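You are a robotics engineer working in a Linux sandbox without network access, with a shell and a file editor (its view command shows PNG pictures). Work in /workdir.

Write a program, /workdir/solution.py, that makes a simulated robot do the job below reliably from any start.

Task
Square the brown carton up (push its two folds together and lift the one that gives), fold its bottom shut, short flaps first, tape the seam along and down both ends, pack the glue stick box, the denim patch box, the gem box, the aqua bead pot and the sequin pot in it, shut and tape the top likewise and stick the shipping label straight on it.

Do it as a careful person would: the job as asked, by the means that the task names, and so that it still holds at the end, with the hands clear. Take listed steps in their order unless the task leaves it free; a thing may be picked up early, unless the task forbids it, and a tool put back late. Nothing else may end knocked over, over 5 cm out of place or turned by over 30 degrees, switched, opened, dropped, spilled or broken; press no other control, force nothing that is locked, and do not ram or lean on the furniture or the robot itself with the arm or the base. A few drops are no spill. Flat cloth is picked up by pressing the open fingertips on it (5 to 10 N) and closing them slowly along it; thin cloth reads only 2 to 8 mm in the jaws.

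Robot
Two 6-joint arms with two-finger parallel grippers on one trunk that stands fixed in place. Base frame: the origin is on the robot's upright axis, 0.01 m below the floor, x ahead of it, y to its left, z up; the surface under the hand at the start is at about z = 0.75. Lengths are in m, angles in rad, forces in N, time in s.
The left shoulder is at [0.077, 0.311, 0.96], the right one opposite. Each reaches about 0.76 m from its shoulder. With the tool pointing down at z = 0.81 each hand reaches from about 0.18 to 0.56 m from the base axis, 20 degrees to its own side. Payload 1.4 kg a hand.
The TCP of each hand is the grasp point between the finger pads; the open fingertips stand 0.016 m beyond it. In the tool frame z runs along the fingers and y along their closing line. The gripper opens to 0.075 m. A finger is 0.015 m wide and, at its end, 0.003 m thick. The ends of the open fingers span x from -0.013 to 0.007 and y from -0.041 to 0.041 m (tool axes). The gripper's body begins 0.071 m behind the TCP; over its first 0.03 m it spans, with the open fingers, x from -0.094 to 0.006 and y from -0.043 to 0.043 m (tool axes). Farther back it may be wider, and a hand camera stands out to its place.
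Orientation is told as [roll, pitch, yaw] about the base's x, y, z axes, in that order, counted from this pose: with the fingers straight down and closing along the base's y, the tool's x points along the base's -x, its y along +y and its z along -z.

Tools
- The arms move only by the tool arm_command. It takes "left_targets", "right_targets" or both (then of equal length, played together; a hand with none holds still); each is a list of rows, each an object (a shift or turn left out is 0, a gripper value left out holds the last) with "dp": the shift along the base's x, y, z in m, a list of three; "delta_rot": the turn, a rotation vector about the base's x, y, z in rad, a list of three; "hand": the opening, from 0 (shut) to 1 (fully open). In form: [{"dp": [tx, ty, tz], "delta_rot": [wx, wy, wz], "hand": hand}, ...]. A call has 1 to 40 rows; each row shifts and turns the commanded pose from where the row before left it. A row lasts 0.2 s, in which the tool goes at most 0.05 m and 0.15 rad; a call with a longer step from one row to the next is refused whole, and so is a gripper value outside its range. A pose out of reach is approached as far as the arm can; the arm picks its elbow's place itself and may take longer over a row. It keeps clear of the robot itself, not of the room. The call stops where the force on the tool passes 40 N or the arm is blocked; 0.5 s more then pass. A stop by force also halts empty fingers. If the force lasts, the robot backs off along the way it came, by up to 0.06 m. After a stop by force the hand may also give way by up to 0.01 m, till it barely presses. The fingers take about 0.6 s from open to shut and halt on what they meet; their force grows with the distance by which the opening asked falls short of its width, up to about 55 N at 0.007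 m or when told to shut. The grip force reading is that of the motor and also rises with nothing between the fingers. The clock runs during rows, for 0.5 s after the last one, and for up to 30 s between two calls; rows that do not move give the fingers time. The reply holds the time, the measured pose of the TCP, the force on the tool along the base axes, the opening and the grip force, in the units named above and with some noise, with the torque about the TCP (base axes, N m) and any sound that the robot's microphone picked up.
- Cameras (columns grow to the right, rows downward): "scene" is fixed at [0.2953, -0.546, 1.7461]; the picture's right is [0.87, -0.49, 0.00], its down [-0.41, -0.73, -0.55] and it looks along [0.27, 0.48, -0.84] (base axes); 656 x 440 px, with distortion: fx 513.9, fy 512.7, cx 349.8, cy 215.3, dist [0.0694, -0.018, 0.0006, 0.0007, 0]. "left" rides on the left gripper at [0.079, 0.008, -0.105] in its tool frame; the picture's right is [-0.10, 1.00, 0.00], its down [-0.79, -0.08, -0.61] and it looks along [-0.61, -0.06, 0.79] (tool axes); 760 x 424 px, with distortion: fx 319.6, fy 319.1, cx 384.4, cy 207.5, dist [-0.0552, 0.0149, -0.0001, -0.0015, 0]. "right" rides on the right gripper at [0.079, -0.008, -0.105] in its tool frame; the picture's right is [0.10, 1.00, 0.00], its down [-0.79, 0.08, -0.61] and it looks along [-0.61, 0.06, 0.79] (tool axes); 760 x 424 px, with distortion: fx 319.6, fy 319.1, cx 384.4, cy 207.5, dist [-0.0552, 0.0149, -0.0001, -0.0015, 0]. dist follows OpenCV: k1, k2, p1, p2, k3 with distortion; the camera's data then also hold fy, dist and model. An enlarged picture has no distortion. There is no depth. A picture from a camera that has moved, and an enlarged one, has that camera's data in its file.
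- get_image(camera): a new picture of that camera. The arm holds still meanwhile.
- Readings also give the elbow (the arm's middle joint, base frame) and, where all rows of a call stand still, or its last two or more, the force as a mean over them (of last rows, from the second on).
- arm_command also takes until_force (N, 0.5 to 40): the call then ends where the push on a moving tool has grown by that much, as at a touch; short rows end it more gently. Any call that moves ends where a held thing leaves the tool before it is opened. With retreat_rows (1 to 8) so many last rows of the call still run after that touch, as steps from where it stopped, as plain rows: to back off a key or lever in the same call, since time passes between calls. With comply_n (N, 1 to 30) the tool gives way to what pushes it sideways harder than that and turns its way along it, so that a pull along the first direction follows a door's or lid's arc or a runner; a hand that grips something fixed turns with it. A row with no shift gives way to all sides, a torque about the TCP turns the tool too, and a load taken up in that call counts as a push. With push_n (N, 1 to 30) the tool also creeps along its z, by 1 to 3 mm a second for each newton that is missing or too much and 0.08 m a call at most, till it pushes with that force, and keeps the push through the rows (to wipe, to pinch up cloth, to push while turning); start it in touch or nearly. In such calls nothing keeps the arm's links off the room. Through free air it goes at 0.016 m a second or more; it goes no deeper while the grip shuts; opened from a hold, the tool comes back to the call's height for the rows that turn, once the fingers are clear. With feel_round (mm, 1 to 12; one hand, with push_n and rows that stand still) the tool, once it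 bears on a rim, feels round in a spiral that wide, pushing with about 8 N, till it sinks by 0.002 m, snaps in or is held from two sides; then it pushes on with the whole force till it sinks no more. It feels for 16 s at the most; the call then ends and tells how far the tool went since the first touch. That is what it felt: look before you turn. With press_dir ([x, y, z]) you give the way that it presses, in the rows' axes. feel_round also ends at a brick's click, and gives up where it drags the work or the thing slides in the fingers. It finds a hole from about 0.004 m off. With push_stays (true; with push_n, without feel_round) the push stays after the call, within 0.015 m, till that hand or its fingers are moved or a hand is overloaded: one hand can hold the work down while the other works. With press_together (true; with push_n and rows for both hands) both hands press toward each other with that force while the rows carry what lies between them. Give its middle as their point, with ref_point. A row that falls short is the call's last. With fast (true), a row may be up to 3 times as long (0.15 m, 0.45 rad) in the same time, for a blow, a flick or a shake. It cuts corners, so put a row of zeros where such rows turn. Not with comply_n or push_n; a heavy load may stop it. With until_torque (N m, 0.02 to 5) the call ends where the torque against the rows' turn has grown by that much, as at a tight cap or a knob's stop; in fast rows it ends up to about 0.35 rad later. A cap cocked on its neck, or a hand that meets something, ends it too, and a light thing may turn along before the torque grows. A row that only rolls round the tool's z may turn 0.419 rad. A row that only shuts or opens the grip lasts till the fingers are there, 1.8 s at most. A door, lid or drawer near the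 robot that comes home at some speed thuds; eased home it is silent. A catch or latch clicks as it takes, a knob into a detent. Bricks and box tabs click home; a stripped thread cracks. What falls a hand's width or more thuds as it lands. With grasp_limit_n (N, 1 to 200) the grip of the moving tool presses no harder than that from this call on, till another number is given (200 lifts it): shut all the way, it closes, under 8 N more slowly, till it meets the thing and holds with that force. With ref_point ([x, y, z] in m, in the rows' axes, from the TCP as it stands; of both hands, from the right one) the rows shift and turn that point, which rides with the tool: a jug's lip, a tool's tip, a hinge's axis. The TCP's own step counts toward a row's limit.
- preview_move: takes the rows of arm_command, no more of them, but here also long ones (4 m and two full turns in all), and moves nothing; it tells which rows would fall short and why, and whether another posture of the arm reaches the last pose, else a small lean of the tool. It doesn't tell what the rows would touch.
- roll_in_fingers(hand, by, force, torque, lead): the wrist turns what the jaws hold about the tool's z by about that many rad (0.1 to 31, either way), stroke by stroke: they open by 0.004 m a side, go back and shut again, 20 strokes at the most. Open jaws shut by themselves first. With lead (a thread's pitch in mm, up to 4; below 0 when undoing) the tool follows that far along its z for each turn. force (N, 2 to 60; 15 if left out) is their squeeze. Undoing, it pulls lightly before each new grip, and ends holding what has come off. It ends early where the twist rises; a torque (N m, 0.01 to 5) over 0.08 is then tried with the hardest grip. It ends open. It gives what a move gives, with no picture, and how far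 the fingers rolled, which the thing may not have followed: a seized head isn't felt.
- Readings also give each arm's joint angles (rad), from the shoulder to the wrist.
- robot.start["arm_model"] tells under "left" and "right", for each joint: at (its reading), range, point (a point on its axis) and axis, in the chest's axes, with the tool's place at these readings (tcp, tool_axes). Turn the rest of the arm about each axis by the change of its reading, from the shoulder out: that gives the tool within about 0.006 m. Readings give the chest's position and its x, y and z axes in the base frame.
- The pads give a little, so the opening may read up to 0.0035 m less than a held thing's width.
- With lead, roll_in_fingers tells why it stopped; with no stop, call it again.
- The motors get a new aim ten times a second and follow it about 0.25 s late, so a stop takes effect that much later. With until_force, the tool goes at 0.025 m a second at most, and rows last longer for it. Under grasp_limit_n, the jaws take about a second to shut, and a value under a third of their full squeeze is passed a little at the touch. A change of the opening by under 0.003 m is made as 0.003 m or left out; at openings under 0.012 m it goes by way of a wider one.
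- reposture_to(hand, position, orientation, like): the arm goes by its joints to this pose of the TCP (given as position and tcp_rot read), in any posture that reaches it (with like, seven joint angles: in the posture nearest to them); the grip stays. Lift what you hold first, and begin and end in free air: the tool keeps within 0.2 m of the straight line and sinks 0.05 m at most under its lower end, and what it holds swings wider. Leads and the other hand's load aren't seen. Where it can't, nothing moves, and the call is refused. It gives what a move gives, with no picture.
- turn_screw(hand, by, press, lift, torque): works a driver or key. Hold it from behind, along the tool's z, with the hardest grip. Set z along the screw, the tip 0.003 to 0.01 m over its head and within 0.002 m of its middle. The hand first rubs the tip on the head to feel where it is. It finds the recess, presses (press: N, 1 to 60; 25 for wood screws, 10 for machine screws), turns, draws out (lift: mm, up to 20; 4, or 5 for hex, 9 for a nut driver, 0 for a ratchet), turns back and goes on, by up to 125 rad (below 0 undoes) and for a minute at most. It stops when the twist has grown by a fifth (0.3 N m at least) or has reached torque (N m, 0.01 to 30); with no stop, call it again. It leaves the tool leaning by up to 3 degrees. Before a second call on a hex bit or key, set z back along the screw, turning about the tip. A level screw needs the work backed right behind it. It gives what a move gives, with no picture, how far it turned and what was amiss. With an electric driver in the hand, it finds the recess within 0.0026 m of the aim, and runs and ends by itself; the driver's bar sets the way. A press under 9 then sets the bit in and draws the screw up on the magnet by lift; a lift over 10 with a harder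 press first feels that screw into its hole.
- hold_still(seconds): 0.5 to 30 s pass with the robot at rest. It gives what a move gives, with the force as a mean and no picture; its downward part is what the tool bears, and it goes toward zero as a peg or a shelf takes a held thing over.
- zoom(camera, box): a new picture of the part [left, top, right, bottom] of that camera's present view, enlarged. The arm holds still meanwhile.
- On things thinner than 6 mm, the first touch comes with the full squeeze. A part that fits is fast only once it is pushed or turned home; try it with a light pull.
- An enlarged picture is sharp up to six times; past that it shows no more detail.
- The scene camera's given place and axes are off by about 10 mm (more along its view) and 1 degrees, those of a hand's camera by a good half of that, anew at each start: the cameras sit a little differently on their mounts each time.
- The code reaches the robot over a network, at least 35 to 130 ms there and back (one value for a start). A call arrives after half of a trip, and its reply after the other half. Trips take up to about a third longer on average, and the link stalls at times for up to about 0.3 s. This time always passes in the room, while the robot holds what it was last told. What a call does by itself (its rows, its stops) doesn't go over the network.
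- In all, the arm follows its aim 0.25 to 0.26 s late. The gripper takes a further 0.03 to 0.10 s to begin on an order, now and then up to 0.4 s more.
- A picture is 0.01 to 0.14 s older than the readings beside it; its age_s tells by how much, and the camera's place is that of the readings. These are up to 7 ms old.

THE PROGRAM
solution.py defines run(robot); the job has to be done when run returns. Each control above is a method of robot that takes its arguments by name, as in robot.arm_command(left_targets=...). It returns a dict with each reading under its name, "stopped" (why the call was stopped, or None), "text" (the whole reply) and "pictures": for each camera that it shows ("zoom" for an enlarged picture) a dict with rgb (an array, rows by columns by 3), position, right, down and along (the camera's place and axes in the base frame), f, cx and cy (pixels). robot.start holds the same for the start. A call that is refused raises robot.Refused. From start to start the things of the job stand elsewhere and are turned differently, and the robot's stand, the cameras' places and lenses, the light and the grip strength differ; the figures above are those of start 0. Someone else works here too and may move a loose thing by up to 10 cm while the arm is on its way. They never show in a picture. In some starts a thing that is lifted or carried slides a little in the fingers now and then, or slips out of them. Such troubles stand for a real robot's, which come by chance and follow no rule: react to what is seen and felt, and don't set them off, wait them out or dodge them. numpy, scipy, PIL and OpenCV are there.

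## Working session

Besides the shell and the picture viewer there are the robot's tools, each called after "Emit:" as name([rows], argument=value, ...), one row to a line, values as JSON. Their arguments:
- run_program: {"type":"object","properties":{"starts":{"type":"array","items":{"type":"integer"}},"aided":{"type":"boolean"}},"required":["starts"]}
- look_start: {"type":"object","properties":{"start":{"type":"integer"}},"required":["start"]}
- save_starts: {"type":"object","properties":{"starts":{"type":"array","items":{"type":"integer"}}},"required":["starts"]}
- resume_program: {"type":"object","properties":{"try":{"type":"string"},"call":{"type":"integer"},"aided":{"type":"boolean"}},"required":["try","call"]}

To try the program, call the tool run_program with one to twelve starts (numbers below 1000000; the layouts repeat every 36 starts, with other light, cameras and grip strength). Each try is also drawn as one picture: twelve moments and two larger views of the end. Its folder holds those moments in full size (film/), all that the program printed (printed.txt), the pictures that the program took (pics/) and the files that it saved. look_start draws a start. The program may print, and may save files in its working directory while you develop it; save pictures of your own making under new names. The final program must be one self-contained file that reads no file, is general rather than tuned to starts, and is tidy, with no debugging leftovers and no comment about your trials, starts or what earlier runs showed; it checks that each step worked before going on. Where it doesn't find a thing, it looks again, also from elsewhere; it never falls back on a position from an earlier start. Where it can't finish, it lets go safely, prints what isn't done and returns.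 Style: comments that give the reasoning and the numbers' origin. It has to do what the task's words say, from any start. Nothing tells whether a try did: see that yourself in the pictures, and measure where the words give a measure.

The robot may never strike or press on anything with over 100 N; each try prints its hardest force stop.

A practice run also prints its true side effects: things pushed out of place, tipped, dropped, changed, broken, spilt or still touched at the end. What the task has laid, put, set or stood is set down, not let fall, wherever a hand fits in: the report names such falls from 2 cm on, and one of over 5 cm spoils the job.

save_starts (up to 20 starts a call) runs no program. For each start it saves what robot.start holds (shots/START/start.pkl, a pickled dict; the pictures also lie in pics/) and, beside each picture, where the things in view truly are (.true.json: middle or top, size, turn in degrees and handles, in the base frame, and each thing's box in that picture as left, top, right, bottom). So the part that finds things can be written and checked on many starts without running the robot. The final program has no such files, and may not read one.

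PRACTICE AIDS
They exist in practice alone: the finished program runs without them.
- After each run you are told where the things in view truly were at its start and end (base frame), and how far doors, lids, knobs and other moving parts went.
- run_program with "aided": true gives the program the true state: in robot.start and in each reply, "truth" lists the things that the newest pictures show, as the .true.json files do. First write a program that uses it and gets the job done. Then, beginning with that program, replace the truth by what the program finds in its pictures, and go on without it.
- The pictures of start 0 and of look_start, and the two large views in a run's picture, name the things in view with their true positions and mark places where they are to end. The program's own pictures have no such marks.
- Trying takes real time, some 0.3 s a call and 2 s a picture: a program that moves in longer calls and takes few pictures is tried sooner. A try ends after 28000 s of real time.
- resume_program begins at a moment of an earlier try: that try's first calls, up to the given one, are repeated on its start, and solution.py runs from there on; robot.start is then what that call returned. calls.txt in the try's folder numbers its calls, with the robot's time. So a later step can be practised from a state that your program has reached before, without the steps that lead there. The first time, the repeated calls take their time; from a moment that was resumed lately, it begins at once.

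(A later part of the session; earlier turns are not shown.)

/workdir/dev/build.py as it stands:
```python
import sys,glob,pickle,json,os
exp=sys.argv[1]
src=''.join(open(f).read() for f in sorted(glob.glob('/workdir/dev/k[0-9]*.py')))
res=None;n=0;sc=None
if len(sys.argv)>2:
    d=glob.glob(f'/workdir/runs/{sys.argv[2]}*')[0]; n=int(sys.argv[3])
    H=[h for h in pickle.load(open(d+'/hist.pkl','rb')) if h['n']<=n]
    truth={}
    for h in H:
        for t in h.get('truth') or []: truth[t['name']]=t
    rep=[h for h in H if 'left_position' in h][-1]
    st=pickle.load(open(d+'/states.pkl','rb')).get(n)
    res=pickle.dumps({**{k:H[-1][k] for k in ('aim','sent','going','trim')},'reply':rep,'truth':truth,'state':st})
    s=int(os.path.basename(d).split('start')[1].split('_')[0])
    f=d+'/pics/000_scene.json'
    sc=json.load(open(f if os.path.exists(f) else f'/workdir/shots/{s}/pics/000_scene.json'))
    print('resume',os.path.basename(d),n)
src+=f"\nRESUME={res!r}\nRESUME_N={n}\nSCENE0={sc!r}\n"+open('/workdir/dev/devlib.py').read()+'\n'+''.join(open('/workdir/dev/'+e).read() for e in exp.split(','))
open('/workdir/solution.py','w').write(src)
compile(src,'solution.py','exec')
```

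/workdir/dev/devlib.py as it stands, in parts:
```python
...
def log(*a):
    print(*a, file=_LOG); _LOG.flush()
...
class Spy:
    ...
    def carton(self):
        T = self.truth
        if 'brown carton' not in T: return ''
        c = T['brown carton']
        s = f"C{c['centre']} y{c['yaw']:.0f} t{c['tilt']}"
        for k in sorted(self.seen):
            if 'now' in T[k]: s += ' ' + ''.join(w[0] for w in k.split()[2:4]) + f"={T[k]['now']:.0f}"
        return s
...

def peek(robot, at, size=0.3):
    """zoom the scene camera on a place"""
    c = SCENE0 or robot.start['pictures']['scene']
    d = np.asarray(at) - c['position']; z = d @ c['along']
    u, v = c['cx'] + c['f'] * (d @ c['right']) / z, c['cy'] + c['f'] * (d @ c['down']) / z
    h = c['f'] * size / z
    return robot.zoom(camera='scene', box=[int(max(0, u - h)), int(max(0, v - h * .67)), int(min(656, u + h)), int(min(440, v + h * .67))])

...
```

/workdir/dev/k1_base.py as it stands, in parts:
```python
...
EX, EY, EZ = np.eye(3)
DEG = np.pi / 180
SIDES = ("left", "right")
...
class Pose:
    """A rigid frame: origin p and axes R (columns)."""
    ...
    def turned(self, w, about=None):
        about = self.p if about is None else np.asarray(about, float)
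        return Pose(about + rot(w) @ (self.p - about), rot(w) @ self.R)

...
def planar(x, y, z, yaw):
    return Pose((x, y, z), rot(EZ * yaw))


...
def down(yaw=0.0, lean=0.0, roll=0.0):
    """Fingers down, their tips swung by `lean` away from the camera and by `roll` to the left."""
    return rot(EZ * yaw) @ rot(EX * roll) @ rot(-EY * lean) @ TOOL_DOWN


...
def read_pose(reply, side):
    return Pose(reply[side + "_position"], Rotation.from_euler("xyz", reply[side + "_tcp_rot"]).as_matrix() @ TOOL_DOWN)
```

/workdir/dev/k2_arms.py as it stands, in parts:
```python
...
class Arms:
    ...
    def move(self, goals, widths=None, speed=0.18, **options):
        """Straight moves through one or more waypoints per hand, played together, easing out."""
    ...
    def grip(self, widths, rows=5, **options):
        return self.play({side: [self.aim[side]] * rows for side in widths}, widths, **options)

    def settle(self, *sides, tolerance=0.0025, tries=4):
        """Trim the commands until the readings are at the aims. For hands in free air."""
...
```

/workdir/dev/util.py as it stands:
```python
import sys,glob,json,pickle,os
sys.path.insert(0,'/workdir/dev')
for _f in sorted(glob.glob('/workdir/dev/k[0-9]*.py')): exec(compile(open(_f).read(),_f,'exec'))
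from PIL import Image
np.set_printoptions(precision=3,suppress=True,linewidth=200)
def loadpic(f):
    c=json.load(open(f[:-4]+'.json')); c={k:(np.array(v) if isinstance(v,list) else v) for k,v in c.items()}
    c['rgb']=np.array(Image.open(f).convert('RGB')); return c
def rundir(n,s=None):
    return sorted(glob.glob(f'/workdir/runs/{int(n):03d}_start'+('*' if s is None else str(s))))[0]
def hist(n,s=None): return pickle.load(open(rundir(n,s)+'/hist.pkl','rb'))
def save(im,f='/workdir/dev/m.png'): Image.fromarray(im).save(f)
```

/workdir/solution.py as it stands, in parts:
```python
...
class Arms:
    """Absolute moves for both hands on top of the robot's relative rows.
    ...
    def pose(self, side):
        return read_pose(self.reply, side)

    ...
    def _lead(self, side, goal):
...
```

View /workdir/dev/m.png

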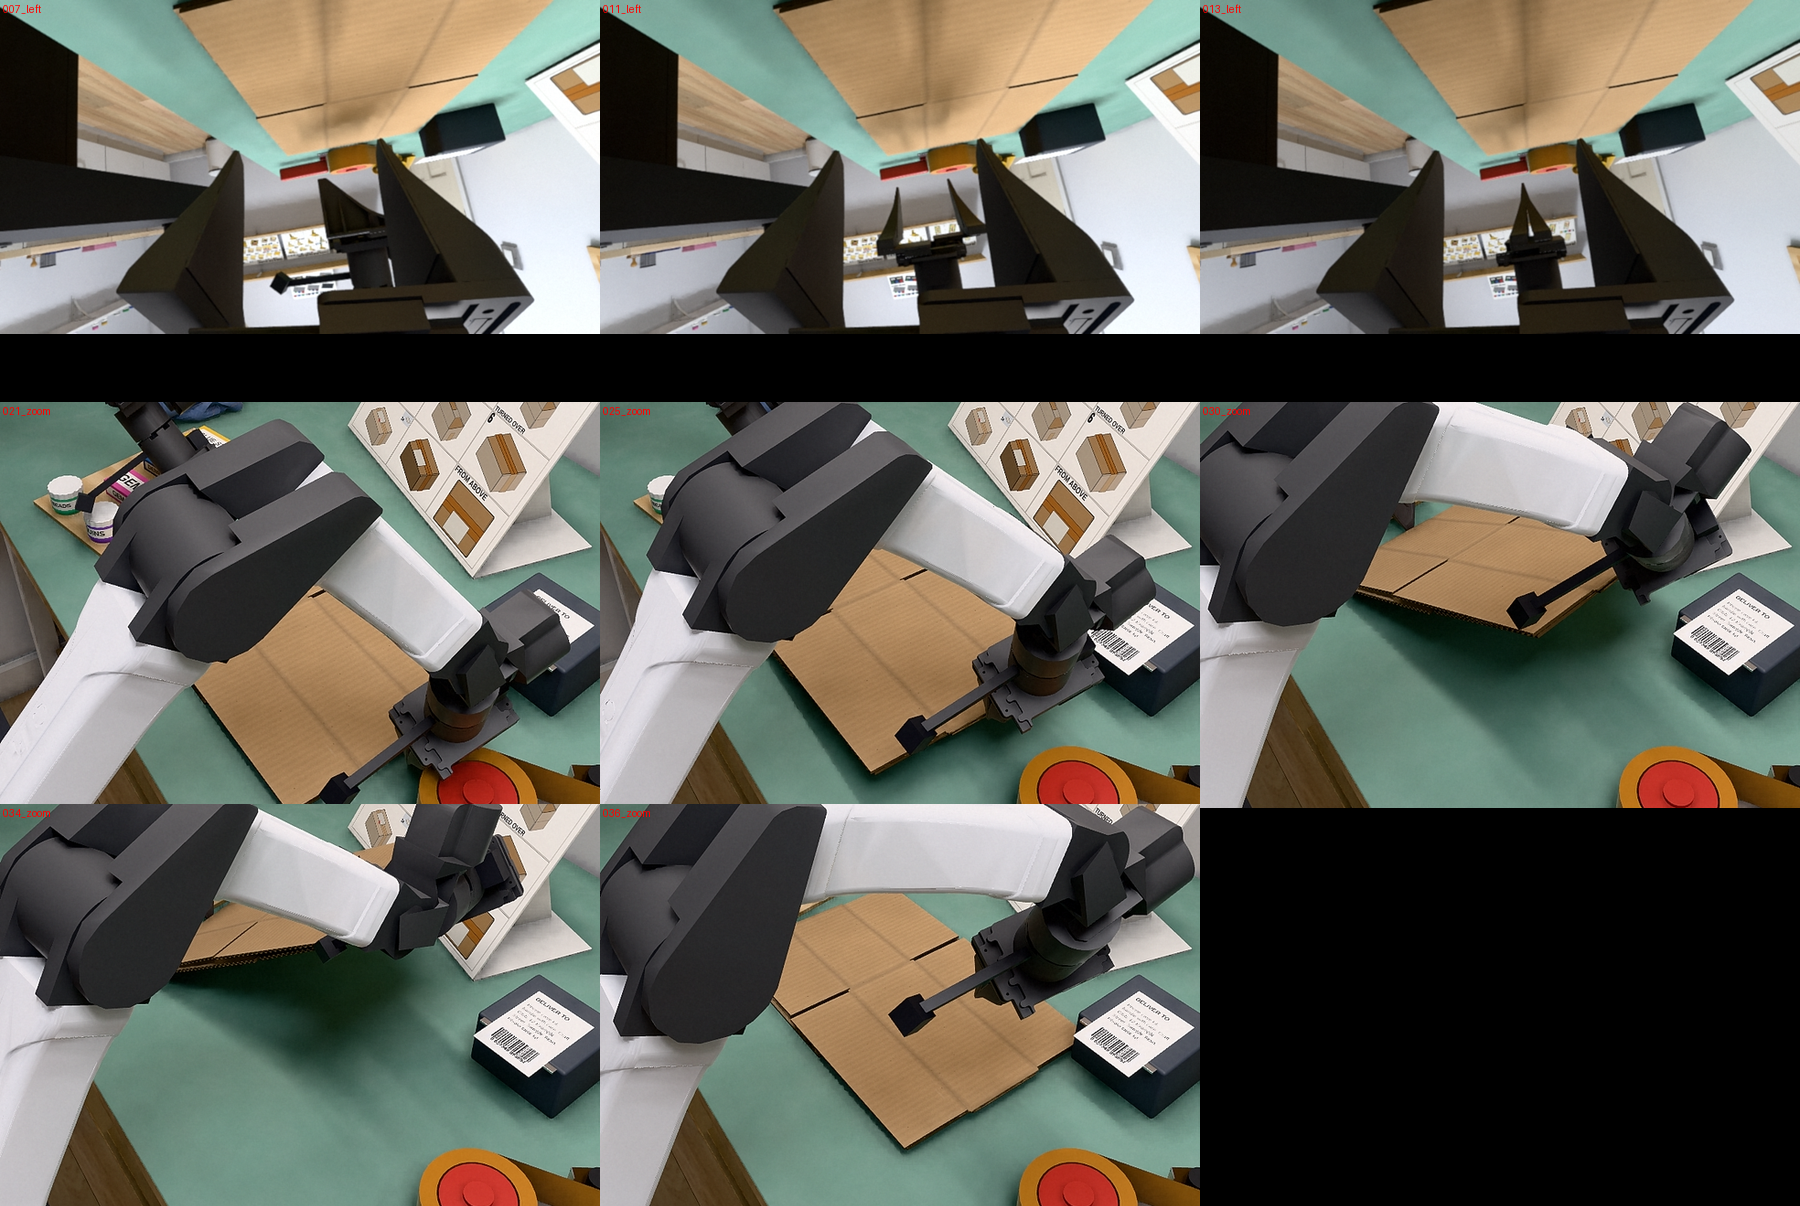

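```bash
cd /workdir; python3 - <<'E'
s=open('dev/devlib.py').read()
s=s.replace('''        if 'brown carton' not in T: return ''
        c = T['brown carton']
        s = f"C{c['centre']} y{c['yaw']:.0f} t{c['tilt']}"
''','''        s = ''
        if 'brown carton' in self.seen:
            c = T['brown carton']; s = f"C{c['centre']} y{c['yaw']:.0f} t{c['tilt']}"
        elif 'brown carton inside' in self.seen:
            c = T['brown carton inside']; s = f"I{c['top']} y{c['yaw']:.0f}"
''').replace('''if 'now' in T[k]: s +=''','''if 'now' in T[k] and abs(T[k]['now']) > 0.9: s +=''')
s=s.replace("def peek(",'''def true_flat(robot):
    """frame: x toward top flaps, y to left; origin at left fold, on the table"""
    T = robot.truth; c = T['brown carton inside']; table = T['glue stick box']['foot_top_z'][0] - 0.008
    return planar(*c['top'][:2], table, (c['yaw'] + 90) * DEG) @ Pose((0.0448, 0.12, 0))

def peek(''')
open('dev/devlib.py','w').write(s)
E
cat > dev/e1.py <<'E'
def experiment(robot, A):
    L,R=SIDES
    C=true_flat(robot)
    def tip(p,Rm): return C@Pose(p,Rm)@Pose((0.003,0,-0.016))
    A.move({L:tip((-0.14,0.0,0.02),down(-0.1,0.5)),R:tip((-0.14,-0.40,0.02),down(-0.1,0.5))})
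    robot.zoom(camera=L,box=[290,110,470,210]);robot.zoom(camera=R,box=[290,110,470,210]);robot.get_image(camera=L)
    for rl,rr in ((0,0),(-0.3,-0.15),(0.15,0.15)):
        C=true_flat(robot)
        RL=down(0,0.3,rl); RR=down(0,0.3,rr)
        A.move({L:tip((0,0.02,0.06),RL),R:tip((0,-0.43,0.06),RR)},{L:0,R:0})
        A.move({L:tip((0,0.02,-0.003),RL),R:tip((0,-0.43,-0.003),RR)},speed=0.08)
        A.move({L:tip((0,-0.05,-0.003),RL),R:tip((0,-0.36,0.0),RR)},speed=0.08)
        A.move({L:tip((0,-0.1,-0.003),RL).turned(-EX*0.2),R:tip((0,-0.31,0.0),RR).turned(EX*0.2)},speed=0.08)
        peek(robot,C@(0,-0.2,0.05),0.35)
        A.move({R:tip((0,-0.31,0.04),RR).turned(EX*0.2)},speed=0.03)
        A.move({R:tip((0,-0.31,0.0),RR).turned(EX*0.2)},speed=0.08)
        A.move({L:tip((0,0.02,0.003),RL),R:tip((0,-0.43,0.003),RR)},speed=0.08)
E
python3 dev/build.py e1.py
```

```text
(no output)
```

Emit:
run_program(starts=[27], aided=true)

```text
start 27: the program ran to its end; ended at 47 s after 28 calls; force stops 2, the hardest at 56 N; side effects: order board was pushed out of place; order carton left is still touched; picture: runs/009_start27/film.png
truly, at the start (base frame, m): brown carton middle [0.391, -0.045, 0.738], turned -91.0 degrees; glue stick box middle [0.276, 0.196, 0.756], turned 92.0 degrees; brown carton inside top [0.346, -0.044, 0.825], turned -91.0 degrees; denim patch box middle [0.356, 0.199, 0.755], turned 92.0 degrees; gem box middle [0.438, 0.201, 0.757], turned 92.0 degrees; aqua bead pot middle [0.517, 0.159, 0.763], turned 92.0 degrees; sequin pot middle [0.514, 0.249, 0.763], turned 92.0 degrees; shipping label middle [0.586, -0.395, 0.811], turned -91.0 degrees; brown carton back bottom flap middle [0.292, -0.212, 0.748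], turned to 0.0 degrees (shut 90.0, open 0.0); brown carton front bottom flap middle [0.297, -0.043, 0.738], turned to 0.0 degrees (shut 90.0, open 0.0); brown carton back wall middle [0.386, -0.215, 0.748], turned to 178.0 degrees (shut 90.0, open 0.0); brown carton left bottom flap middle [0.302, -0.008, 0.745], turned to 0.0 degrees (shut 90.0, open 0.0); brown carton left wall middle [0.391, -0.01, 0.745], turned to 2.0 degrees (shut 90.0, open 0.0); brown carton back top flap middle [0.48, -0.217, 0.748], turned to 0.0 degrees (shut 90.0, open 0.0); brown carton front top flap middle [0.484, -0.047, 0.738], turned to 0.0 degrees (shut 90.0, open 0.0); brown carton left top flap middle [0.481, -0.012, 0.745], turned to 0.0 degrees (shut 90.0, open 0.0)
truly, at the end (base frame, m): brown carton middle [0.394, 0.091, 0.738], turned -92.0 degrees; glue stick box middle [0.318, 0.306, 0.756], turned 87.0 degrees; brown carton inside top [0.35, 0.093, 0.825], turned -92.0 degrees; denim patch box middle [0.398, 0.304, 0.755], turned 86.0 degrees; gem box middle [0.479, 0.299, 0.757], turned 86.0 degrees; aqua bead pot middle [0.554, 0.247, 0.763], turned 85.0 degrees; sequin pot middle [0.56, 0.337, 0.763], turned 85.0 degrees; shipping label middle [0.586, -0.395, 0.811], turned -91.0 degrees; brown carton left wall middle [0.396, 0.126, 0.745], turned to 2.0 degrees (shut 90.0, open 0.0); brown carton left bottom flap middle [0.306, 0.129, 0.745], turned to 0.1 degrees (shut 90.0, open 0.0); brown carton front bottom flap middle [0.301, 0.094, 0.738], turned to 0.0 degrees (shut 90.0, open 0.0); brown carton left top flap middle [0.485, 0.123, 0.745], turned to 0.1 degrees (shut 90.0, open 0.0); brown carton front top flap middle [0.488, 0.088, 0.738], turned to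 0.0 degrees (shut 90.0, open 0.0); brown carton right wall middle [0.388, -0.114, 0.741], turned to 2.0 degrees (shut 90.0, open 0.0); brown carton right bottom flap middle [0.298, -0.111, 0.741], turned to -0.0 degrees (shut 90.0, open 0.0); brown carton right top flap middle [0.478, -0.117, 0.741], turned to -0.0 degrees (shut 90.0, open 0.0)
truly, parts that move: brown carton back bottom flap turns from 90 (shut) to 0 (open) degrees: 0 at the start, 0 to 0 on the way, 0 at the end; brown carton front bottom flap turns from 90 (shut) to 0 (open) degrees: 0 at the start, 0 to 0 on the way, 0 at the end; brown carton back wall turns from 90 (shut) to 0 (open) degrees: 178 at the start, 178 to 178 on the way, 178 at the end; brown carton left bottom flap turns from 90 (shut) to 0 (open) degrees: 0 at the start, 0 to 0.1 on the way, 0.1 at the end; brown carton left wall turns from 90 (shut) to 0 (open) degrees: 2 at the start, 2 to 2 on the way, 2 at the end; brown carton back top flap turns from 90 (shut) to 0 (open) degrees: 0 at the start, 0 to 0 on the way, 0 at the end; brown carton front top flap turns from 90 (shut) to 0 (open) degrees: 0 at the start, 0 to 0 on the way, 0 at the end; brown carton left top flap turns from 90 (shut) to 0 (open) degrees: 0 at the start, 0 to 0.1 on the way, 0.1 at the end
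```

```bash
cd /workdir; dev/L '' 3 600
```

```text
runs/009_start27
#1 arm_ t=3.5 | L[0.254 0.161 0.801] e[12 82 33] r[1 5 1] F[-1  2  2] w75.0 | R[ 0.247 -0.289  0.803] e[12 32 35] r[0 5 2] F[4 2 2] w75.0 C[0.391, -0.045, 0.738] y-91 t0 bw=178 lw=2  !! left hand out of reach, approached as far as the arm can: row 13 (row 13: the arm would meet the robot's body; short by 0.036 m and 0.052 rad) /
#5 arm_ t=5.4 | L[0.386 0.091 0.807] e[ 1 -4 -3] r[ 0 -1  0] F[-7  3  0] w0.0 | R[ 0.38  -0.353  0.81 ] e[2 2 0] r[ 1 -1  1] F[-6  2  1] w0.0
#6 arm_ t=7.3 | L[0.383 0.093 0.753] e[-2 -2  6] r[0 0 0] F[-2  1 11] w0.0 | R[ 0.374 -0.352  0.756] e[-4  2  9] r[1 0 1] F[-2  2 18] w0.0
#7 arm_ t=9.0 | L[0.381 0.082 0.754] e[-3 57  6] r[13  0  1] F[-5 15 11] w0.0 | R[ 0.379 -0.317  0.758] e[ -1 -33   8] r[-7 -1 -1] F[ 0 -9  5] w0.0 C[0.39, -0.029, 0.738] y-91 t0 bw=178 lw=2
#8 arm_ t=10.6 | L[0.382 0.079 0.753] e[ -2 104   6] r[24  0  1] F[-4 23 19] w0.0 | R[ 0.379 -0.313  0.756] e[ -1 -78   6] r[-18   0  -3] F[ -6 -20  15] w0.0
#10 arm_ t=12.8 | R[ 0.382 -0.312  0.783] e[  2 -77  -7] r[-18   0  -4] F[  0 -21  -5] w0.0 C[0.391, -0.029, 0.745] y-90 t3 bw=178 lw=2
#11 arm_ t=14.2 | R[ 0.38  -0.313  0.755] e[  0 -78   5] r[-18   0  -4] F[  0 -21  17] w0.0 C[0.39, -0.029, 0.738] y-90 t0 bw=178 lw=2
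#12 arm_ t=16.5 | L[0.383 0.093 0.754] e[-2 -2  1] r[1 0 1] F[ 4 -6  3] w0.0 | R[ 0.382 -0.355  0.759] e[ 4 -1  6] r[ 0 -1  1] F[-6  2  3] w0.0
#13 arm_ t=18.1 | L[0.385 0.114 0.799] e[  2  -2 -11] r[1 0 1] F[ 7 -4 -2] w0.0 | R[ 0.384 -0.335  0.807] e[ 1  1 -3] r[1 0 1] F[-1 -2 -6] w0.0
#14 arm_ t=19.9 | L[0.387 0.107 0.759] e[  4 -10  12] r[-3 -1  0] F[-6  3 16] w0.0 | R[ 0.38  -0.335  0.756] e[-3  1  9] r[0 0 0] F[-2  1 15] w0.0
#15 arm_ t=21.7 | L[0.399 0.074 0.76 ] e[16 28 13] r[ 6 -3  3] F[-6 16 19] w0.0 | R[ 0.376 -0.322  0.755] e[ -7 -56   5] r[-12   1  -2] F[ -7 -18   2] w0.0 C[0.389, -0.038, 0.738] y-89 t0 bw=178 lw=2
#16 arm_ t=23.2 | L[0.401 0.075 0.761] e[18 79 15] r[17 -2  5] F[-1  2  5] w0.6 | R[ 0.374 -0.325  0.756] e[  -9 -109    6] r[-24   2  -4] F[ 1 -3  1] w0.0 C[0.39, -0.038, 0.738] y-89 t0 bw=178 lw=2  !! stops so far: 1, the hardest at 56 N / stopped in row 5 (left hand): the force on the tool passed its limit at 56 N (the readin
#18 arm_ t=28.0 | R[ 0.364 -0.279  0.783] e[-19 -63  -7] r[-16   4  -4] F[ -1 -16  -6] w0.0 C[0.394, -0.001, 0.745] y-92 t3 bw=178 lw=2  !! stops so far: 1, the hardest at 56 N
#19 arm_ t=29.4 | R[ 0.364 -0.265  0.755] e[-19 -49   4] r[-13   3  -3] F[ -3 -12  17] w0.0 C[0.396, 0.016, 0.739] y-92 t0 bw=178 lw=2  !! stops so far: 1, the hardest at 56 N
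#20 arm_ t=31.8 | L[0.405 0.106 0.762] e[ 22 -10   9] r[-2 -5  0] F[ 7 -4  1] w0.0 | R[ 0.37  -0.291  0.757] e[-13  45   4] r[10  3  2] F[ 3 12  9] w0.0 C[0.391, 0.013, 0.738] y-91 t0 bw=178 lw=2  !! stops so far: 1, the hardest at 56 N
#21 arm_ t=33.5 | L[0.382 0.149 0.805] e[-4 -2 -6] r[ 0  1 -1] F[ 0  1 -5] w0.0 | R[ 0.379 -0.293  0.809] e[ 1  6 -1] r[1 0 0] F[ 0  1 -6] w0.0 C[0.386, 0.015, 0.738] y-90 t0 bw=178 lw=2  !! stops so far: 1, the hardest at 56 N
#22 arm_ t=35.3 | L[0.382 0.15  0.76 ] e[-4 -1 13] r[ 1  1 -2] F[-3  1 14] w0.0 | R[ 0.374 -0.291  0.757] e[-3  8 10] r[2 0 0] F[-4  0 16] w0.0  !! stops so far: 1, the hardest at 56 N
#23 arm_ t=37.0 | L[0.385 0.116 0.761] e[ 1 34 14] r[ 9  0 -1] F[-5 12 10] w0.0 | R[ 0.375 -0.276  0.757] e[ -4 -47   7] r[-11   0  -2] F[ -9 -16  15] w0.0 C[0.387, 0.009, 0.738] y-91 t0 bw=178 lw=2  !! stops so far: 1, the hardest at 56 N
#24 arm_ t=38.9 | L[0.385 0.117 0.762] e[ 1 86 15] r[21  0  0] F[0 1 2] w0.0 | R[ 0.377 -0.28   0.758] e[  -3 -101    8] r[-24   1  -5] F[ 1 -2  2] w0.0  !! stops so far: 2, the hardest at 56 N / stopped in row 5 (right hand): the force on the tool passed its limit at 40 N (the readings are from after the stop); the commanded po
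#26 arm_ t=43.3 | R[ 0.374 -0.203  0.771] e[ -5 -24 -19] r[-6  2 -2] F[-4 -8 -5] w0.0 C[0.392, 0.083, 0.74] y-92 t1 bw=178 lw=2  !! stops so far: 2, the hardest at 56 N
#27 arm_ t=44.7 | R[ 0.376 -0.195  0.758] e[ -4 -17   7] r[-4  1 -1] F[-4 -9 26] w0.0 C[0.394, 0.091, 0.738] y-92 t0 bw=178 lw=2  !! stops so far: 2, the hardest at 56 N
#28 arm_ t=47.0 | L[0.386 0.133 0.763] e[  1 -18  10] r[-3  0 -1] F[ 1 -7  7] w0.0 | R[ 0.381 -0.264  0.76 ] e[ 3 35  7] r[ 8 -1  2] F[0 7 1] w0.0  !! stops so far: 2, the hardest at 56 N
real time 102
```

View /workdir/dev/m.png

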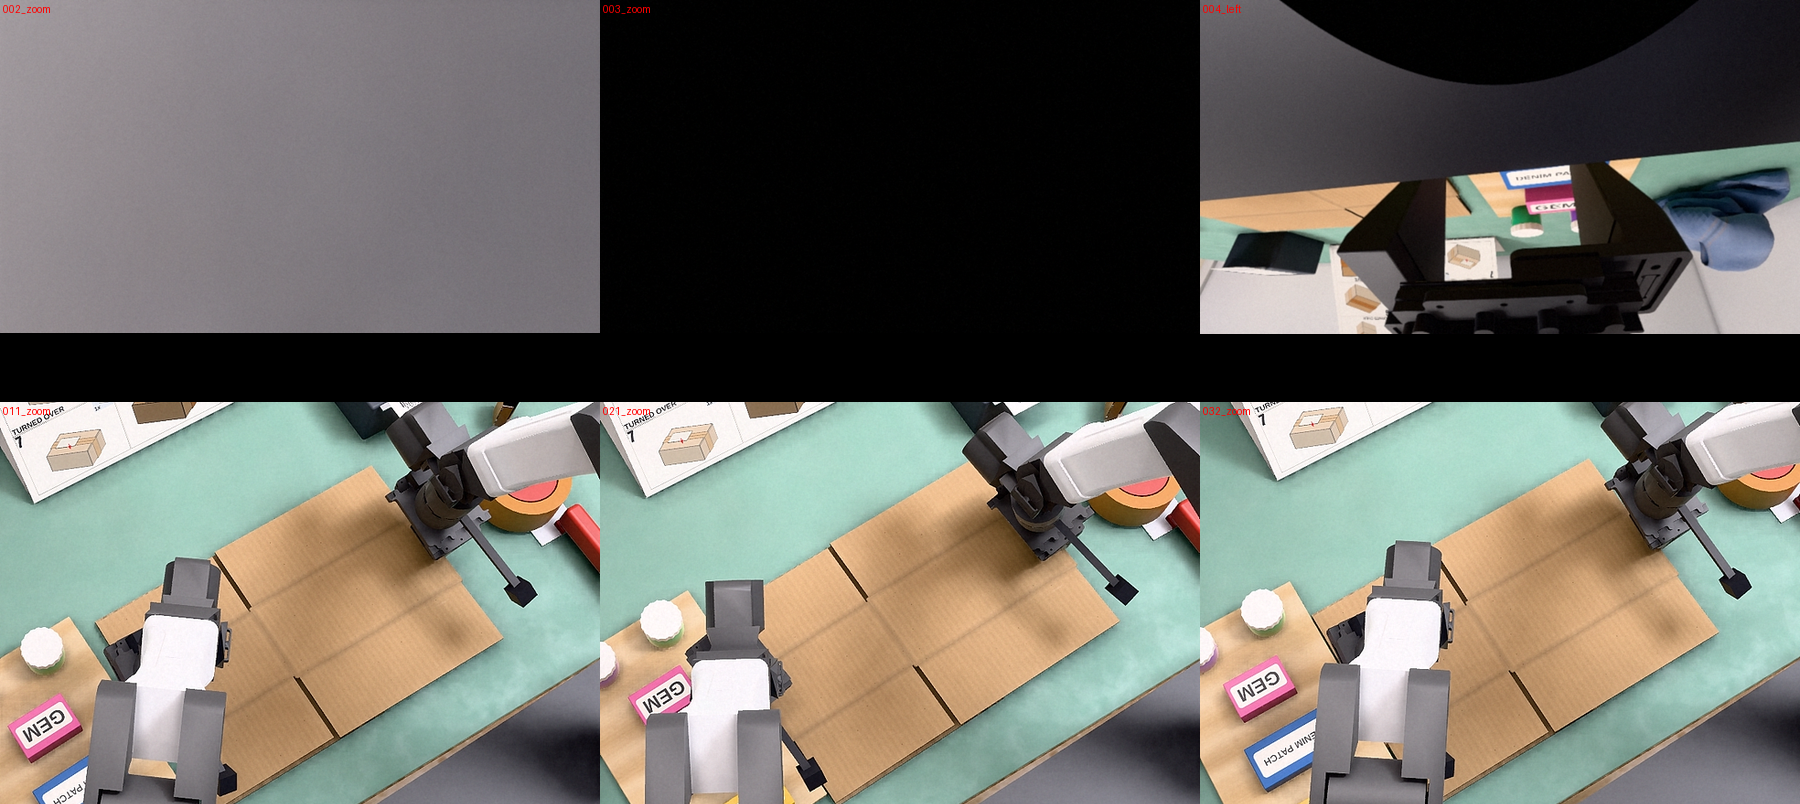

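```bash
cd /workdir; grep '#16' runs/009*/log.txt | cut -c200-; grep '#1 ' runs/009*/log.txt | cut -c180-; cat > dev/e1.py <<'E'
def experiment(robot, A):
    L,R=SIDES
    A.move({L:Pose((0.42,0.20,0.84),down(0.0,0.0)),R:Pose((0.42,-0.14,0.89),down(1.57,0.92))}); A.settle(L,R)
    b=[260,135,510,275]
    robot.zoom(camera=R,box=b)
    A.move({L:Pose((0.42,0.20,0.84),down(1.57,0.0))}); A.settle(L)
    robot.zoom(camera=R,box=b)
    A.grip({L:0})
    robot.zoom(camera=R,box=b)
    A.move({L:Pose((0.42,0.20,0.84),down(0,0.0))}); A.settle(L)
    robot.zoom(camera=R,box=[310,135,450,215])
    A.move({R:Pose((0.42,-0.24,1.08),down(1.57,1.2))})
    robot.zoom(camera=R,box=[140,0,620,270])
    A.move({L:Pose((0.42,0.20,0.84),down(0,0.0,-1.0))}); A.settle(L)
    robot.zoom(camera=R,box=[140,0,620,270])
E
python3 dev/build.py e1.py
```

```text
 !! stops so far: 1, the hardest at 56 N / stopped in row 5 (left hand): the force on the tool passed its limit at 56 N (the readings are from after the stop); the commanded pose is now the measured one
=2  !! left hand out of reach, approached as far as the arm can: row 13 (row 13: the arm would meet the robot's body; short by 0.036 m and 0.052 rad) / right hand out of reach, approached as far as the arm can: row 13 (row 13: the arm would meet the robot's body; short by 0.014 m and 0.017 rad)
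```

Emit:
run_program(starts=[0])

```text
start 0: the program ran to its end; ended at 21 s after 16 calls; force stops 0; side effects: none; picture: runs/010_start0/film.png
truly, at the start (base frame, m): brown carton middle [0.478, -0.066, 0.751], turned -73.0 degrees; glue stick box middle [0.406, 0.19, 0.77], turned 91.0 degrees; brown carton inside top [0.435, -0.079, 0.838], turned -73.0 degrees; denim patch box middle [0.486, 0.192, 0.769], turned 91.0 degrees; gem box middle [0.568, 0.193, 0.771], turned 91.0 degrees; aqua bead pot middle [0.647, 0.149, 0.777], turned 91.0 degrees; sequin pot middle [0.645, 0.239, 0.777], turned 91.0 degrees; shipping label middle [0.696, -0.415, 0.825], turned -90.0 degrees; red tape gun middle [0.478, -0.47, 0.779], turned -10.0 degrees; brown carton right bottom flap middle [0.453, -0.288, 0.754], turned to -0.0 degrees (shut 90.0, open 0.0); brown carton back bottom flap middle [0.439, -0.256, 0.761], turned to 0.0 degrees (shut 90.0, open 0.0); brown carton back wall middle [0.528, -0.228, 0.761], turned to 178.0 degrees (shut 90.0, open 0.0); brown carton front bottom flap middle [0.388, -0.094, 0.751], turned to 0.0 degrees (shut 90.0, open 0.0)
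truly, at the end (base frame, m): brown carton middle [0.478, -0.066, 0.751], turned -73.0 degrees; glue stick box middle [0.406, 0.19, 0.77], turned 91.0 degrees; brown carton inside top [0.435, -0.079, 0.838], turned -73.0 degrees; denim patch box middle [0.486, 0.192, 0.769], turned 91.0 degrees; gem box middle [0.568, 0.193, 0.771], turned 91.0 degrees; aqua bead pot middle [0.647, 0.149, 0.777], turned 91.0 degrees; sequin pot middle [0.645, 0.239, 0.777], turned 91.0 degrees; shipping label middle [0.696, -0.415, 0.825], turned -90.0 degrees; order board middle [0.526, 0.192, 0.754], turned 91.0 degrees; brown carton front bottom flap middle [0.388, -0.094, 0.751], turned to 0.0 degrees (shut 90.0, open 0.0); brown carton left bottom flap middle [0.381, -0.059, 0.758], turned to 0.0 degrees (shut 90.0, open 0.0); brown carton back bottom flap middle [0.439, -0.256, 0.761], turned to 0.0 degrees (shut 90.0, open 0.0); brown carton left wall middle [0.467, -0.032, 0.758], turned to 2.0 degrees (shut 90.0, open 0.0); brown carton back wall middle [0.528, -0.228, 0.761], turned to 178.0 degrees (shut 90.0, open 0.0); brown carton front top flap middle [0.567, -0.038, 0.751], turned to 0.0 degrees (shut 90.0, open 0.0); brown carton left top flap middle [0.553, -0.006, 0.758], turned to 0.0 degrees (shut 90.0, open 0.0)
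truly, parts that move: brown carton right bottom flap turns from 90 (shut) to 0 (open) degrees: -0 at the start, -0 to -0 on the way, -0 at the end; brown carton back bottom flap turns from 90 (shut) to 0 (open) degrees: 0 at the start, 0 to 0 on the way, 0 at the end; brown carton back wall turns from 90 (shut) to 0 (open) degrees: 178 at the start, 178 to 178 on the way, 178 at the end; brown carton front bottom flap turns from 90 (shut) to 0 (open) degrees: 0 at the start, 0 to 0 on the way, 0 at the end; brown carton left bottom flap turns from 90 (shut) to 0 (open) degrees: 0 at the start, 0 to 0 on the way, 0 at the end; brown carton left wall turns from 90 (shut) to 0 (open) degrees: 2 at the start, 2 to 2 on the way, 2 at the end; brown carton front top flap turns from 90 (shut) to 0 (open) degrees: 0 at the start, 0 to 0 on the way, 0 at the end; brown carton left top flap turns from 90 (shut) to 0 (open) degrees: 0 at the start, 0 to 0 on the way, 0 at the end
^^^^^^^^^^^^
  File "solution.py", line 245, in move
    return self.play(paths, widths, **options)
           ~~~~~~~~~^^^^^^^^^^^^^^^^^^^^^^^^^^
  File "solution.py", line 210, in play
    goal = {side: self._lead(side, path[min(i, len(path) - 1)]) for side, path in paths.items()}
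                  ~~~~~~~~~~^^^^^^^^^^^^^^^^^^^^^^^^^^^^^^^^^^^
  File "solution.py", line 198, in _lead
    raise Failed(f"the {side} hand can't reach {np.round(goal.p, 3)}, joints {np.round(q, 2)}")
<run_path>.Failed: the right hand can't reach [ 0.42  -0.214  1.03 ], joints [-0.12  0.43  1.34  1.63  0.46 -1.85]
```

```bash
cd /workdir; N=4 dev/L; cat > dev/t1.py <<'E'
from util import *
d=rundir(10); fs=sorted(glob.glob(d+'/pics/*zoom.png')); H=hist(10)
Ps=[]
for h in H:
    if 'left_position' in h: P=read_pose(h,'left')
    if h['call']=='zoom': Ps.append(P)
out=[]
for i,(f,P) in enumerate(zip(fs,Ps)):
    c=loadpic(f); s=3000 if i<4 else 1200
    if i==3: s=8000
    a=(np.arange(640)-320)/s; b=(np.arange(560)-(450 if i!=3 else 330))/s
    if i>3: a=a+0.1
    A_,B_=np.meshgrid(a,b)
    X=np.stack([A_,0*A_,B_],-1) if i in(0,3,4,5) else np.stack([0*A_,A_,B_],-1)
    D=(P@X.reshape(-1,3))-c['position']; z=D@c['along']
    u=(c['cx']+c['f']*(D@c['right'])/z).reshape(A_.shape).astype('f4'); v=(c['cy']+c['f']*(D@c['down'])/z).reshape(A_.shape).astype('f4')
    im=cv2.remap(c['rgb'],u,v,cv2.INTER_CUBIC); im=(255*(im/255.)**0.55).astype('u1')
    g=0.02 if i<3 else (0.01 if i==3 else 0.05)
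    for k in range(-20,20):
        x=int((k*g-a[0])*s); y=int((k*g-b[0])*s)
        cv2.line(im,(x,0),(x,559),(255,0,0) if k==0 else (0,200,255),1); cv2.line(im,(0,y),(639,y),(255,0,0) if k==0 else (0,200,255),1)
    out.append(im)
save(np.vstack([np.hstack(out[:3]),np.hstack(out[3:])]))
E
python3 dev/t1.py
```

```text
runs/010_start0
    raise Failed(f"the {side} hand can't reach {np.round(goal.p, 3)}, joints {np.round(q, 2)}")
<run_path>.Failed: the right hand can't reach [ 0.42  -0.214  1.03 ], joints [-0.12  0.43  1.34  1.63  0.46 -1.85]

real time 15Traceback (most recent call last):
  File "/workdir/dev/t1.py", line 23, in <module>
    save(np.vstack([np.hstack(out[:3]),np.hstack(out[3:])]))
         ~~~~~~~~~^^^^^^^^^^^^^^^^^^^^^^^^^^^^^^^^^^^^^^^^^
    return _nx.concatenate(arrs, 0, dtype=dtype, casting=casting)
           ~~~~~~~~~~~~~~~^^^^^^^^^^^^^^^^^^^^^^^^^^^^^^^^^^^^^^^
ValueError: all the input array dimensions except for the concatenation axis must match exactly, but along dimension 1, the array at index 0 has size 1920 and the array at index 1 has size 640
```

View /workdir/dev/m.png

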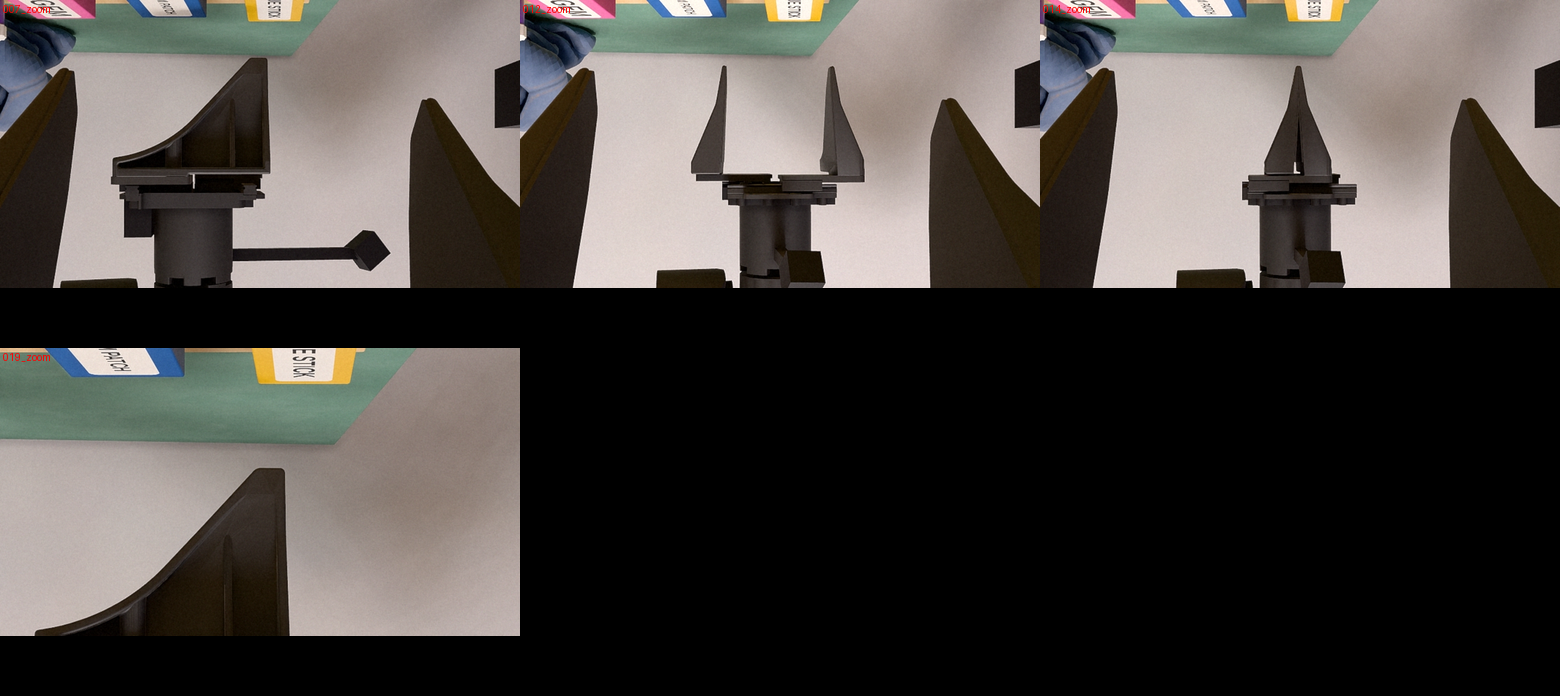

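```bash
cd /workdir
cat > dev/e1.py <<'E'
def experiment(robot, A):
    L,R=SIDES
    C=true_flat(robot)
    def tip(p,Rm): return C@Pose(p,Rm)@Pose((-0.001,0,-0.016))
    RL=down(-1.57,0,0.4); RR=down(0,0.3,0.9)
    A.move({L:tip((-0.155,-0.13,0.03),RL),R:tip((-0.02,-0.43,0.03),RR)},{L:0,R:0}); A.settle(L,R)
    A.move({L:tip((-0.155,-0.13,-0.005),RL),R:tip((-0.02,-0.43,-0.005),RR)},speed=0.08)
    z0=(A.pose(L)@(0.001,0,0.016))[2]-C.p[2]; log('z0',z0)
    A.move({L:tip((-0.155,-0.13,z0+0.008),RL)}); A.settle(L,tolerance=0.0012,tries=6)
    A.move({L:tip((-0.125,-0.13,z0+0.008),RL)},speed=0.04)
    robot.zoom(camera=L,box=[280,110,480,222])
    A.move({L:tip((-0.122,-0.13,z0-0.025),RL)},speed=0.04)
    robot.zoom(camera=L,box=[280,110,480,222])
    A.move({R:tip((-0.02,-0.395,-0.003),RR)},speed=0.05)
    robot.zoom(camera=R,box=[280,110,480,222])
    for a in (10,25,45,70,90):
        t=a*DEG; r=0.155
        A.move({R:tip((-0.02,-0.24-r*np.cos(t),r*np.sin(t)),RR)},speed=0.08)
        if a in(25,90): peek(robot,C@(0,-0.2,0.05),0.35)
    A.move({R:tip((0,-0.36,0.2),RR)},speed=0.08)
    peek(robot,C@(0,-0.2,0.05),0.35)
    robot.hold_still(seconds=5);robot.hold_still(seconds=10)
E
python3 dev/build.py e1.py
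```

```text
(no output)
```

Emit:
run_program(starts=[24], aided=true)

```text
start 24: the program ran to its end; ended at 49 s after 29 calls; force stops 0; side effects: none; picture: runs/011_start24/film.png
truly, at the start (base frame, m): brown carton middle [0.485, 0.009, 0.733], turned -106.0 degrees; glue stick box middle [0.389, 0.277, 0.751], turned 83.0 degrees; brown carton inside top [0.442, 0.021, 0.82], turned -106.0 degrees; denim patch box middle [0.468, 0.267, 0.75], turned 83.0 degrees; gem box middle [0.549, 0.257, 0.752], turned 83.0 degrees; aqua bead pot middle [0.621, 0.203, 0.758], turned 83.0 degrees; sequin pot middle [0.632, 0.292, 0.758], turned 83.0 degrees; shipping label middle [0.694, -0.367, 0.806], turned -90.0 degrees; brown carton back bottom flap middle [0.349, -0.129, 0.743], turned to 0.0 degrees (shut 90.0, open 0.0); brown carton front bottom flap middle [0.395, 0.035, 0.733], turned to 0.0 degrees (shut 90.0, open 0.0); brown carton left bottom flap middle [0.408, 0.067, 0.74], turned to 0.0 degrees (shut 90.0, open 0.0); brown carton back wall middle [0.44, -0.154, 0.743], turned to 178.0 degrees (shut 90.0, open 0.0); brown carton left wall middle [0.495, 0.043, 0.74], turned to 2.0 degrees (shut 90.0, open 0.0); brown carton back top flap middle [0.53, -0.18, 0.743], turned to 0.0 degrees (shut 90.0, open 0.0); brown carton front top flap middle [0.576, -0.016, 0.733], turned to 0.0 degrees (shut 90.0, open 0.0); brown carton left top flap middle [0.581, 0.019, 0.74], turned to 0.0 degrees (shut 90.0, open 0.0)
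truly, at the end (base frame, m): brown carton middle [0.544, 0.038, 0.737], turned -110.0 degrees; glue stick box middle [0.391, 0.289, 0.751], turned 81.0 degrees; brown carton inside top [0.502, 0.051, 0.824], turned -110.0 degrees; denim patch box middle [0.47, 0.277, 0.75], turned 81.0 degrees; gem box middle [0.551, 0.264, 0.752], turned 81.0 degrees; aqua bead pot middle [0.621, 0.208, 0.758], turned 81.0 degrees; sequin pot middle [0.635, 0.296, 0.758], turned 81.0 degrees; shipping label middle [0.694, -0.367, 0.806], turned -90.0 degrees; brown carton front bottom flap middle [0.456, 0.07, 0.738], turned to 1.2 degrees (shut 90.0, open 0.0); brown carton left bottom flap middle [0.472, 0.102, 0.746], turned to -1.0 degrees (shut 90.0, open 0.0); brown carton back bottom flap middle [0.397, -0.089, 0.741], turned to 0.6 degrees (shut 90.0, open 0.0); brown carton left wall middle [0.556, 0.07, 0.745], turned to 2.0 degrees (shut 90.0, open 0.0); brown carton back wall middle [0.485, -0.122, 0.741], turned to 178.0 degrees (shut 90.0, open 0.0); brown carton right wall middle [0.472, -0.155, 0.734], turned to 2.0 degrees (shut 90.0, open 0.0); brown carton front top flap middle [0.632, 0.005, 0.737], turned to 0.8 degrees (shut 90.0, open 0.0); brown carton right top flap middle [0.557, -0.186, 0.734], turned to 1.0 degrees (shut 90.0, open 0.0)
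truly, parts that move: brown carton back bottom flap turns from 90 (shut) to 0 (open) degrees: 0 at the start, -0.1 to 1.7 on the way, 0.6 at the end; brown carton front bottom flap turns from 90 (shut) to 0 (open) degrees: 0 at the start, -1.4 to 1.2 on the way, 1.2 at the end; brown carton left bottom flap turns from 90 (shut) to 0 (open) degrees: 0 at the start, -1 to 1.8 on the way, -1 at the end; brown carton back wall turns from 90 (shut) to 0 (open) degrees: 178 at the start, 178 to 178 on the way, 178 at the end; brown carton left wall turns from 90 (shut) to 0 (open) degrees: 2 at the start, 2 to 2 on the way, 2 at the end; brown carton back top flap turns from 90 (shut) to 0 (open) degrees: 0 at the start, -1 to 0.3 on the way, -1 at the end; brown carton front top flap turns from 90 (shut) to 0 (open) degrees: 0 at the start, 0 to 0.8 on the way, 0.8 at the end; brown carton left top flap turns from 90 (shut) to 0 (open) degrees: 0 at the start, -1 to 0 on the way, -1 at the end
```

```bash
cd /workdir; dev/L '' 3 560
```

```text
runs/011_start24
#1 arm_ t=4.2 | L[0.33  0.041 0.776] e[ 3 -2  1] r[-1  0  0] F[-2  6  4] w0.0 | R[ 0.377 -0.299  0.77 ] e[ 3 -4 -1] r[-1  0  0] F[-5  4  4] w0.0 C[0.485, 0.009, 0.733] y-106 t0 bw=178 lw=2
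#2 arm_ t=5.3 | L[0.329 0.039 0.777] e[ 2 -4  1] r[-1  0  0] F[-1  4  2] w0.0 | R[ 0.377 -0.296  0.771] e[ 3 -2  0] r[ 0 -1  0] F[ 2 -2  2] w0.0
#3 arm_ t=6.3 | L[0.329 0.04  0.777] e[ 2 -3  2] r[ 0 -1  0] F[-2  5  2] w0.0 | R[ 0.374 -0.294  0.77 ] e[ 0  0 -1] r[ 0 -1  0] F[ 1 -1  1] w0.0
#4 arm_ t=7.3 | L[0.328 0.041 0.777] e[ 1 -1  1] r[0 0 0] F[0 1 3] w0.0
#5 arm_ t=8.8 | L[0.321 0.052 0.746] e[-6  9  5] r[3 0 0] F[-2  1 11] w0.0 | R[ 0.371 -0.292  0.741] e[-2  2  6] r[1 0 0] F[-6 -1  8] w0.0
z0 -0.00014392432186571824
#6 arm_ t=10.0 | L[0.321 0.052 0.748] e[-6 10 -6] r[3 0 0] F[ 3 -5 -5] w0.0
#7 arm_ t=11.1 | L[0.322 0.05  0.749] e[-6  8 -5] r[2 1 0] F[-1  0 -5] w0.0
#8 arm_ t=12.1 | L[0.332 0.038 0.757] e[ 5 -5  3] r[-1  0  0] F[-1  0 -6] w0.0
#9 arm_ t=13.1 | L[0.329 0.04  0.754] e[ 2 -2  1] r[-1  0  0] F[ 3 -5 -3] w0.0
#10 arm_ t=14.1 | L[0.325 0.044 0.752] e[-2  1 -1] r[0 0 0] F[ 3 -4 -4] w0.0
#11 arm_ t=15.2 | L[0.325 0.043 0.752] e[-2  1 -1] r[0 0 0] F[ 1  0 -4] w0.0
#12 arm_ t=16.2 | L[0.329 0.039 0.755] e[ 2 -3  1] r[-1  0  0] F[ 1  2 -3] w0.0
#13 arm_ t=18.0 | L[0.358 0.029 0.76 ] e[ 2 -6  7] r[-2  0  1] F[-6  6  2] w0.0
#15 arm_ t=20.0 | L[0.382 0.013 0.757] e[ 23 -20  36] r[-4 -6  1] F[-7  4 16] w0.0 C[0.512, -0.005, 0.733] y-106 t0 bw=178 lw=2
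#17 arm_ t=21.8 | R[ 0.382 -0.276  0.742] e[ -1 -15   4] r[ 1  1 -3] F[ -5 -17   6] w0.0 C[0.514, -0.003, 0.733] y-105 t0 bw=178 lw=2
#19 arm_ t=23.3 | R[ 0.385 -0.275  0.75 ] e[  1 -16 -18] r[-5  2 -3] F[  5  -7 -11] w0.0 C[0.516, -0.001, 0.741] y-105 t2 bw=178 fb=-1 lb=2 lw=2
#20 arm_ t=24.8 | R[ 0.391 -0.269  0.787] e[  4 -22 -19] r[-6  0 -3] F[  6 -10  -9] w0.0 C[0.508, 0.009, 0.801] y-103 t29 bw=178 fb=-1 lb=2 lw=2
#22 arm_ t=26.6 | R[ 0.395 -0.223  0.84 ] e[  0  -6 -10] r[-3  1 -1] F[ 0 -1 -5] w0.0 C[0.538, 0.035, 0.766] y-108 t13 bb=2 bw=178 lw=2
#23 arm_ t=28.4 | R[ 0.407 -0.162  0.881] e[-4  1 -5] r[0 1 0] F[-1 -1 -6] w0.0 C[0.544, 0.038, 0.737] y-110 t2 bt=-1 bw=178 fb=1 lb=-1 lt=-1 lw=2
#24 arm_ t=30.0 | R[ 0.424 -0.111  0.896] e[-1  1  0] r[0 0 0] F[-7 -3  0] w0.0
#26 arm_ t=32.8 | R[ 0.411 -0.233  0.936] e[ 0 -1 -5] r[0 1 0] F[-1  2 -6] w0.0
#28 hold t=38.6 | L[0.385 0.022 0.746] e[ 26 -12  26] r[-2 -6  1] F[-2  2  9] w0.0 | R[ 0.411 -0.233  0.936] e[-1 -1 -5] r[0 1 0] F[ 0  2 -5] w0.0
#29 hold t=49.2 | L[0.385 0.022 0.746] e[ 26 -12  26] r[-2 -6  1] F[-3  3  9] w0.0 | R[ 0.411 -0.233  0.936] e[-1 -1 -5] r[0 1 0] F[ 0  2 -5] w0.0
real time 44
```

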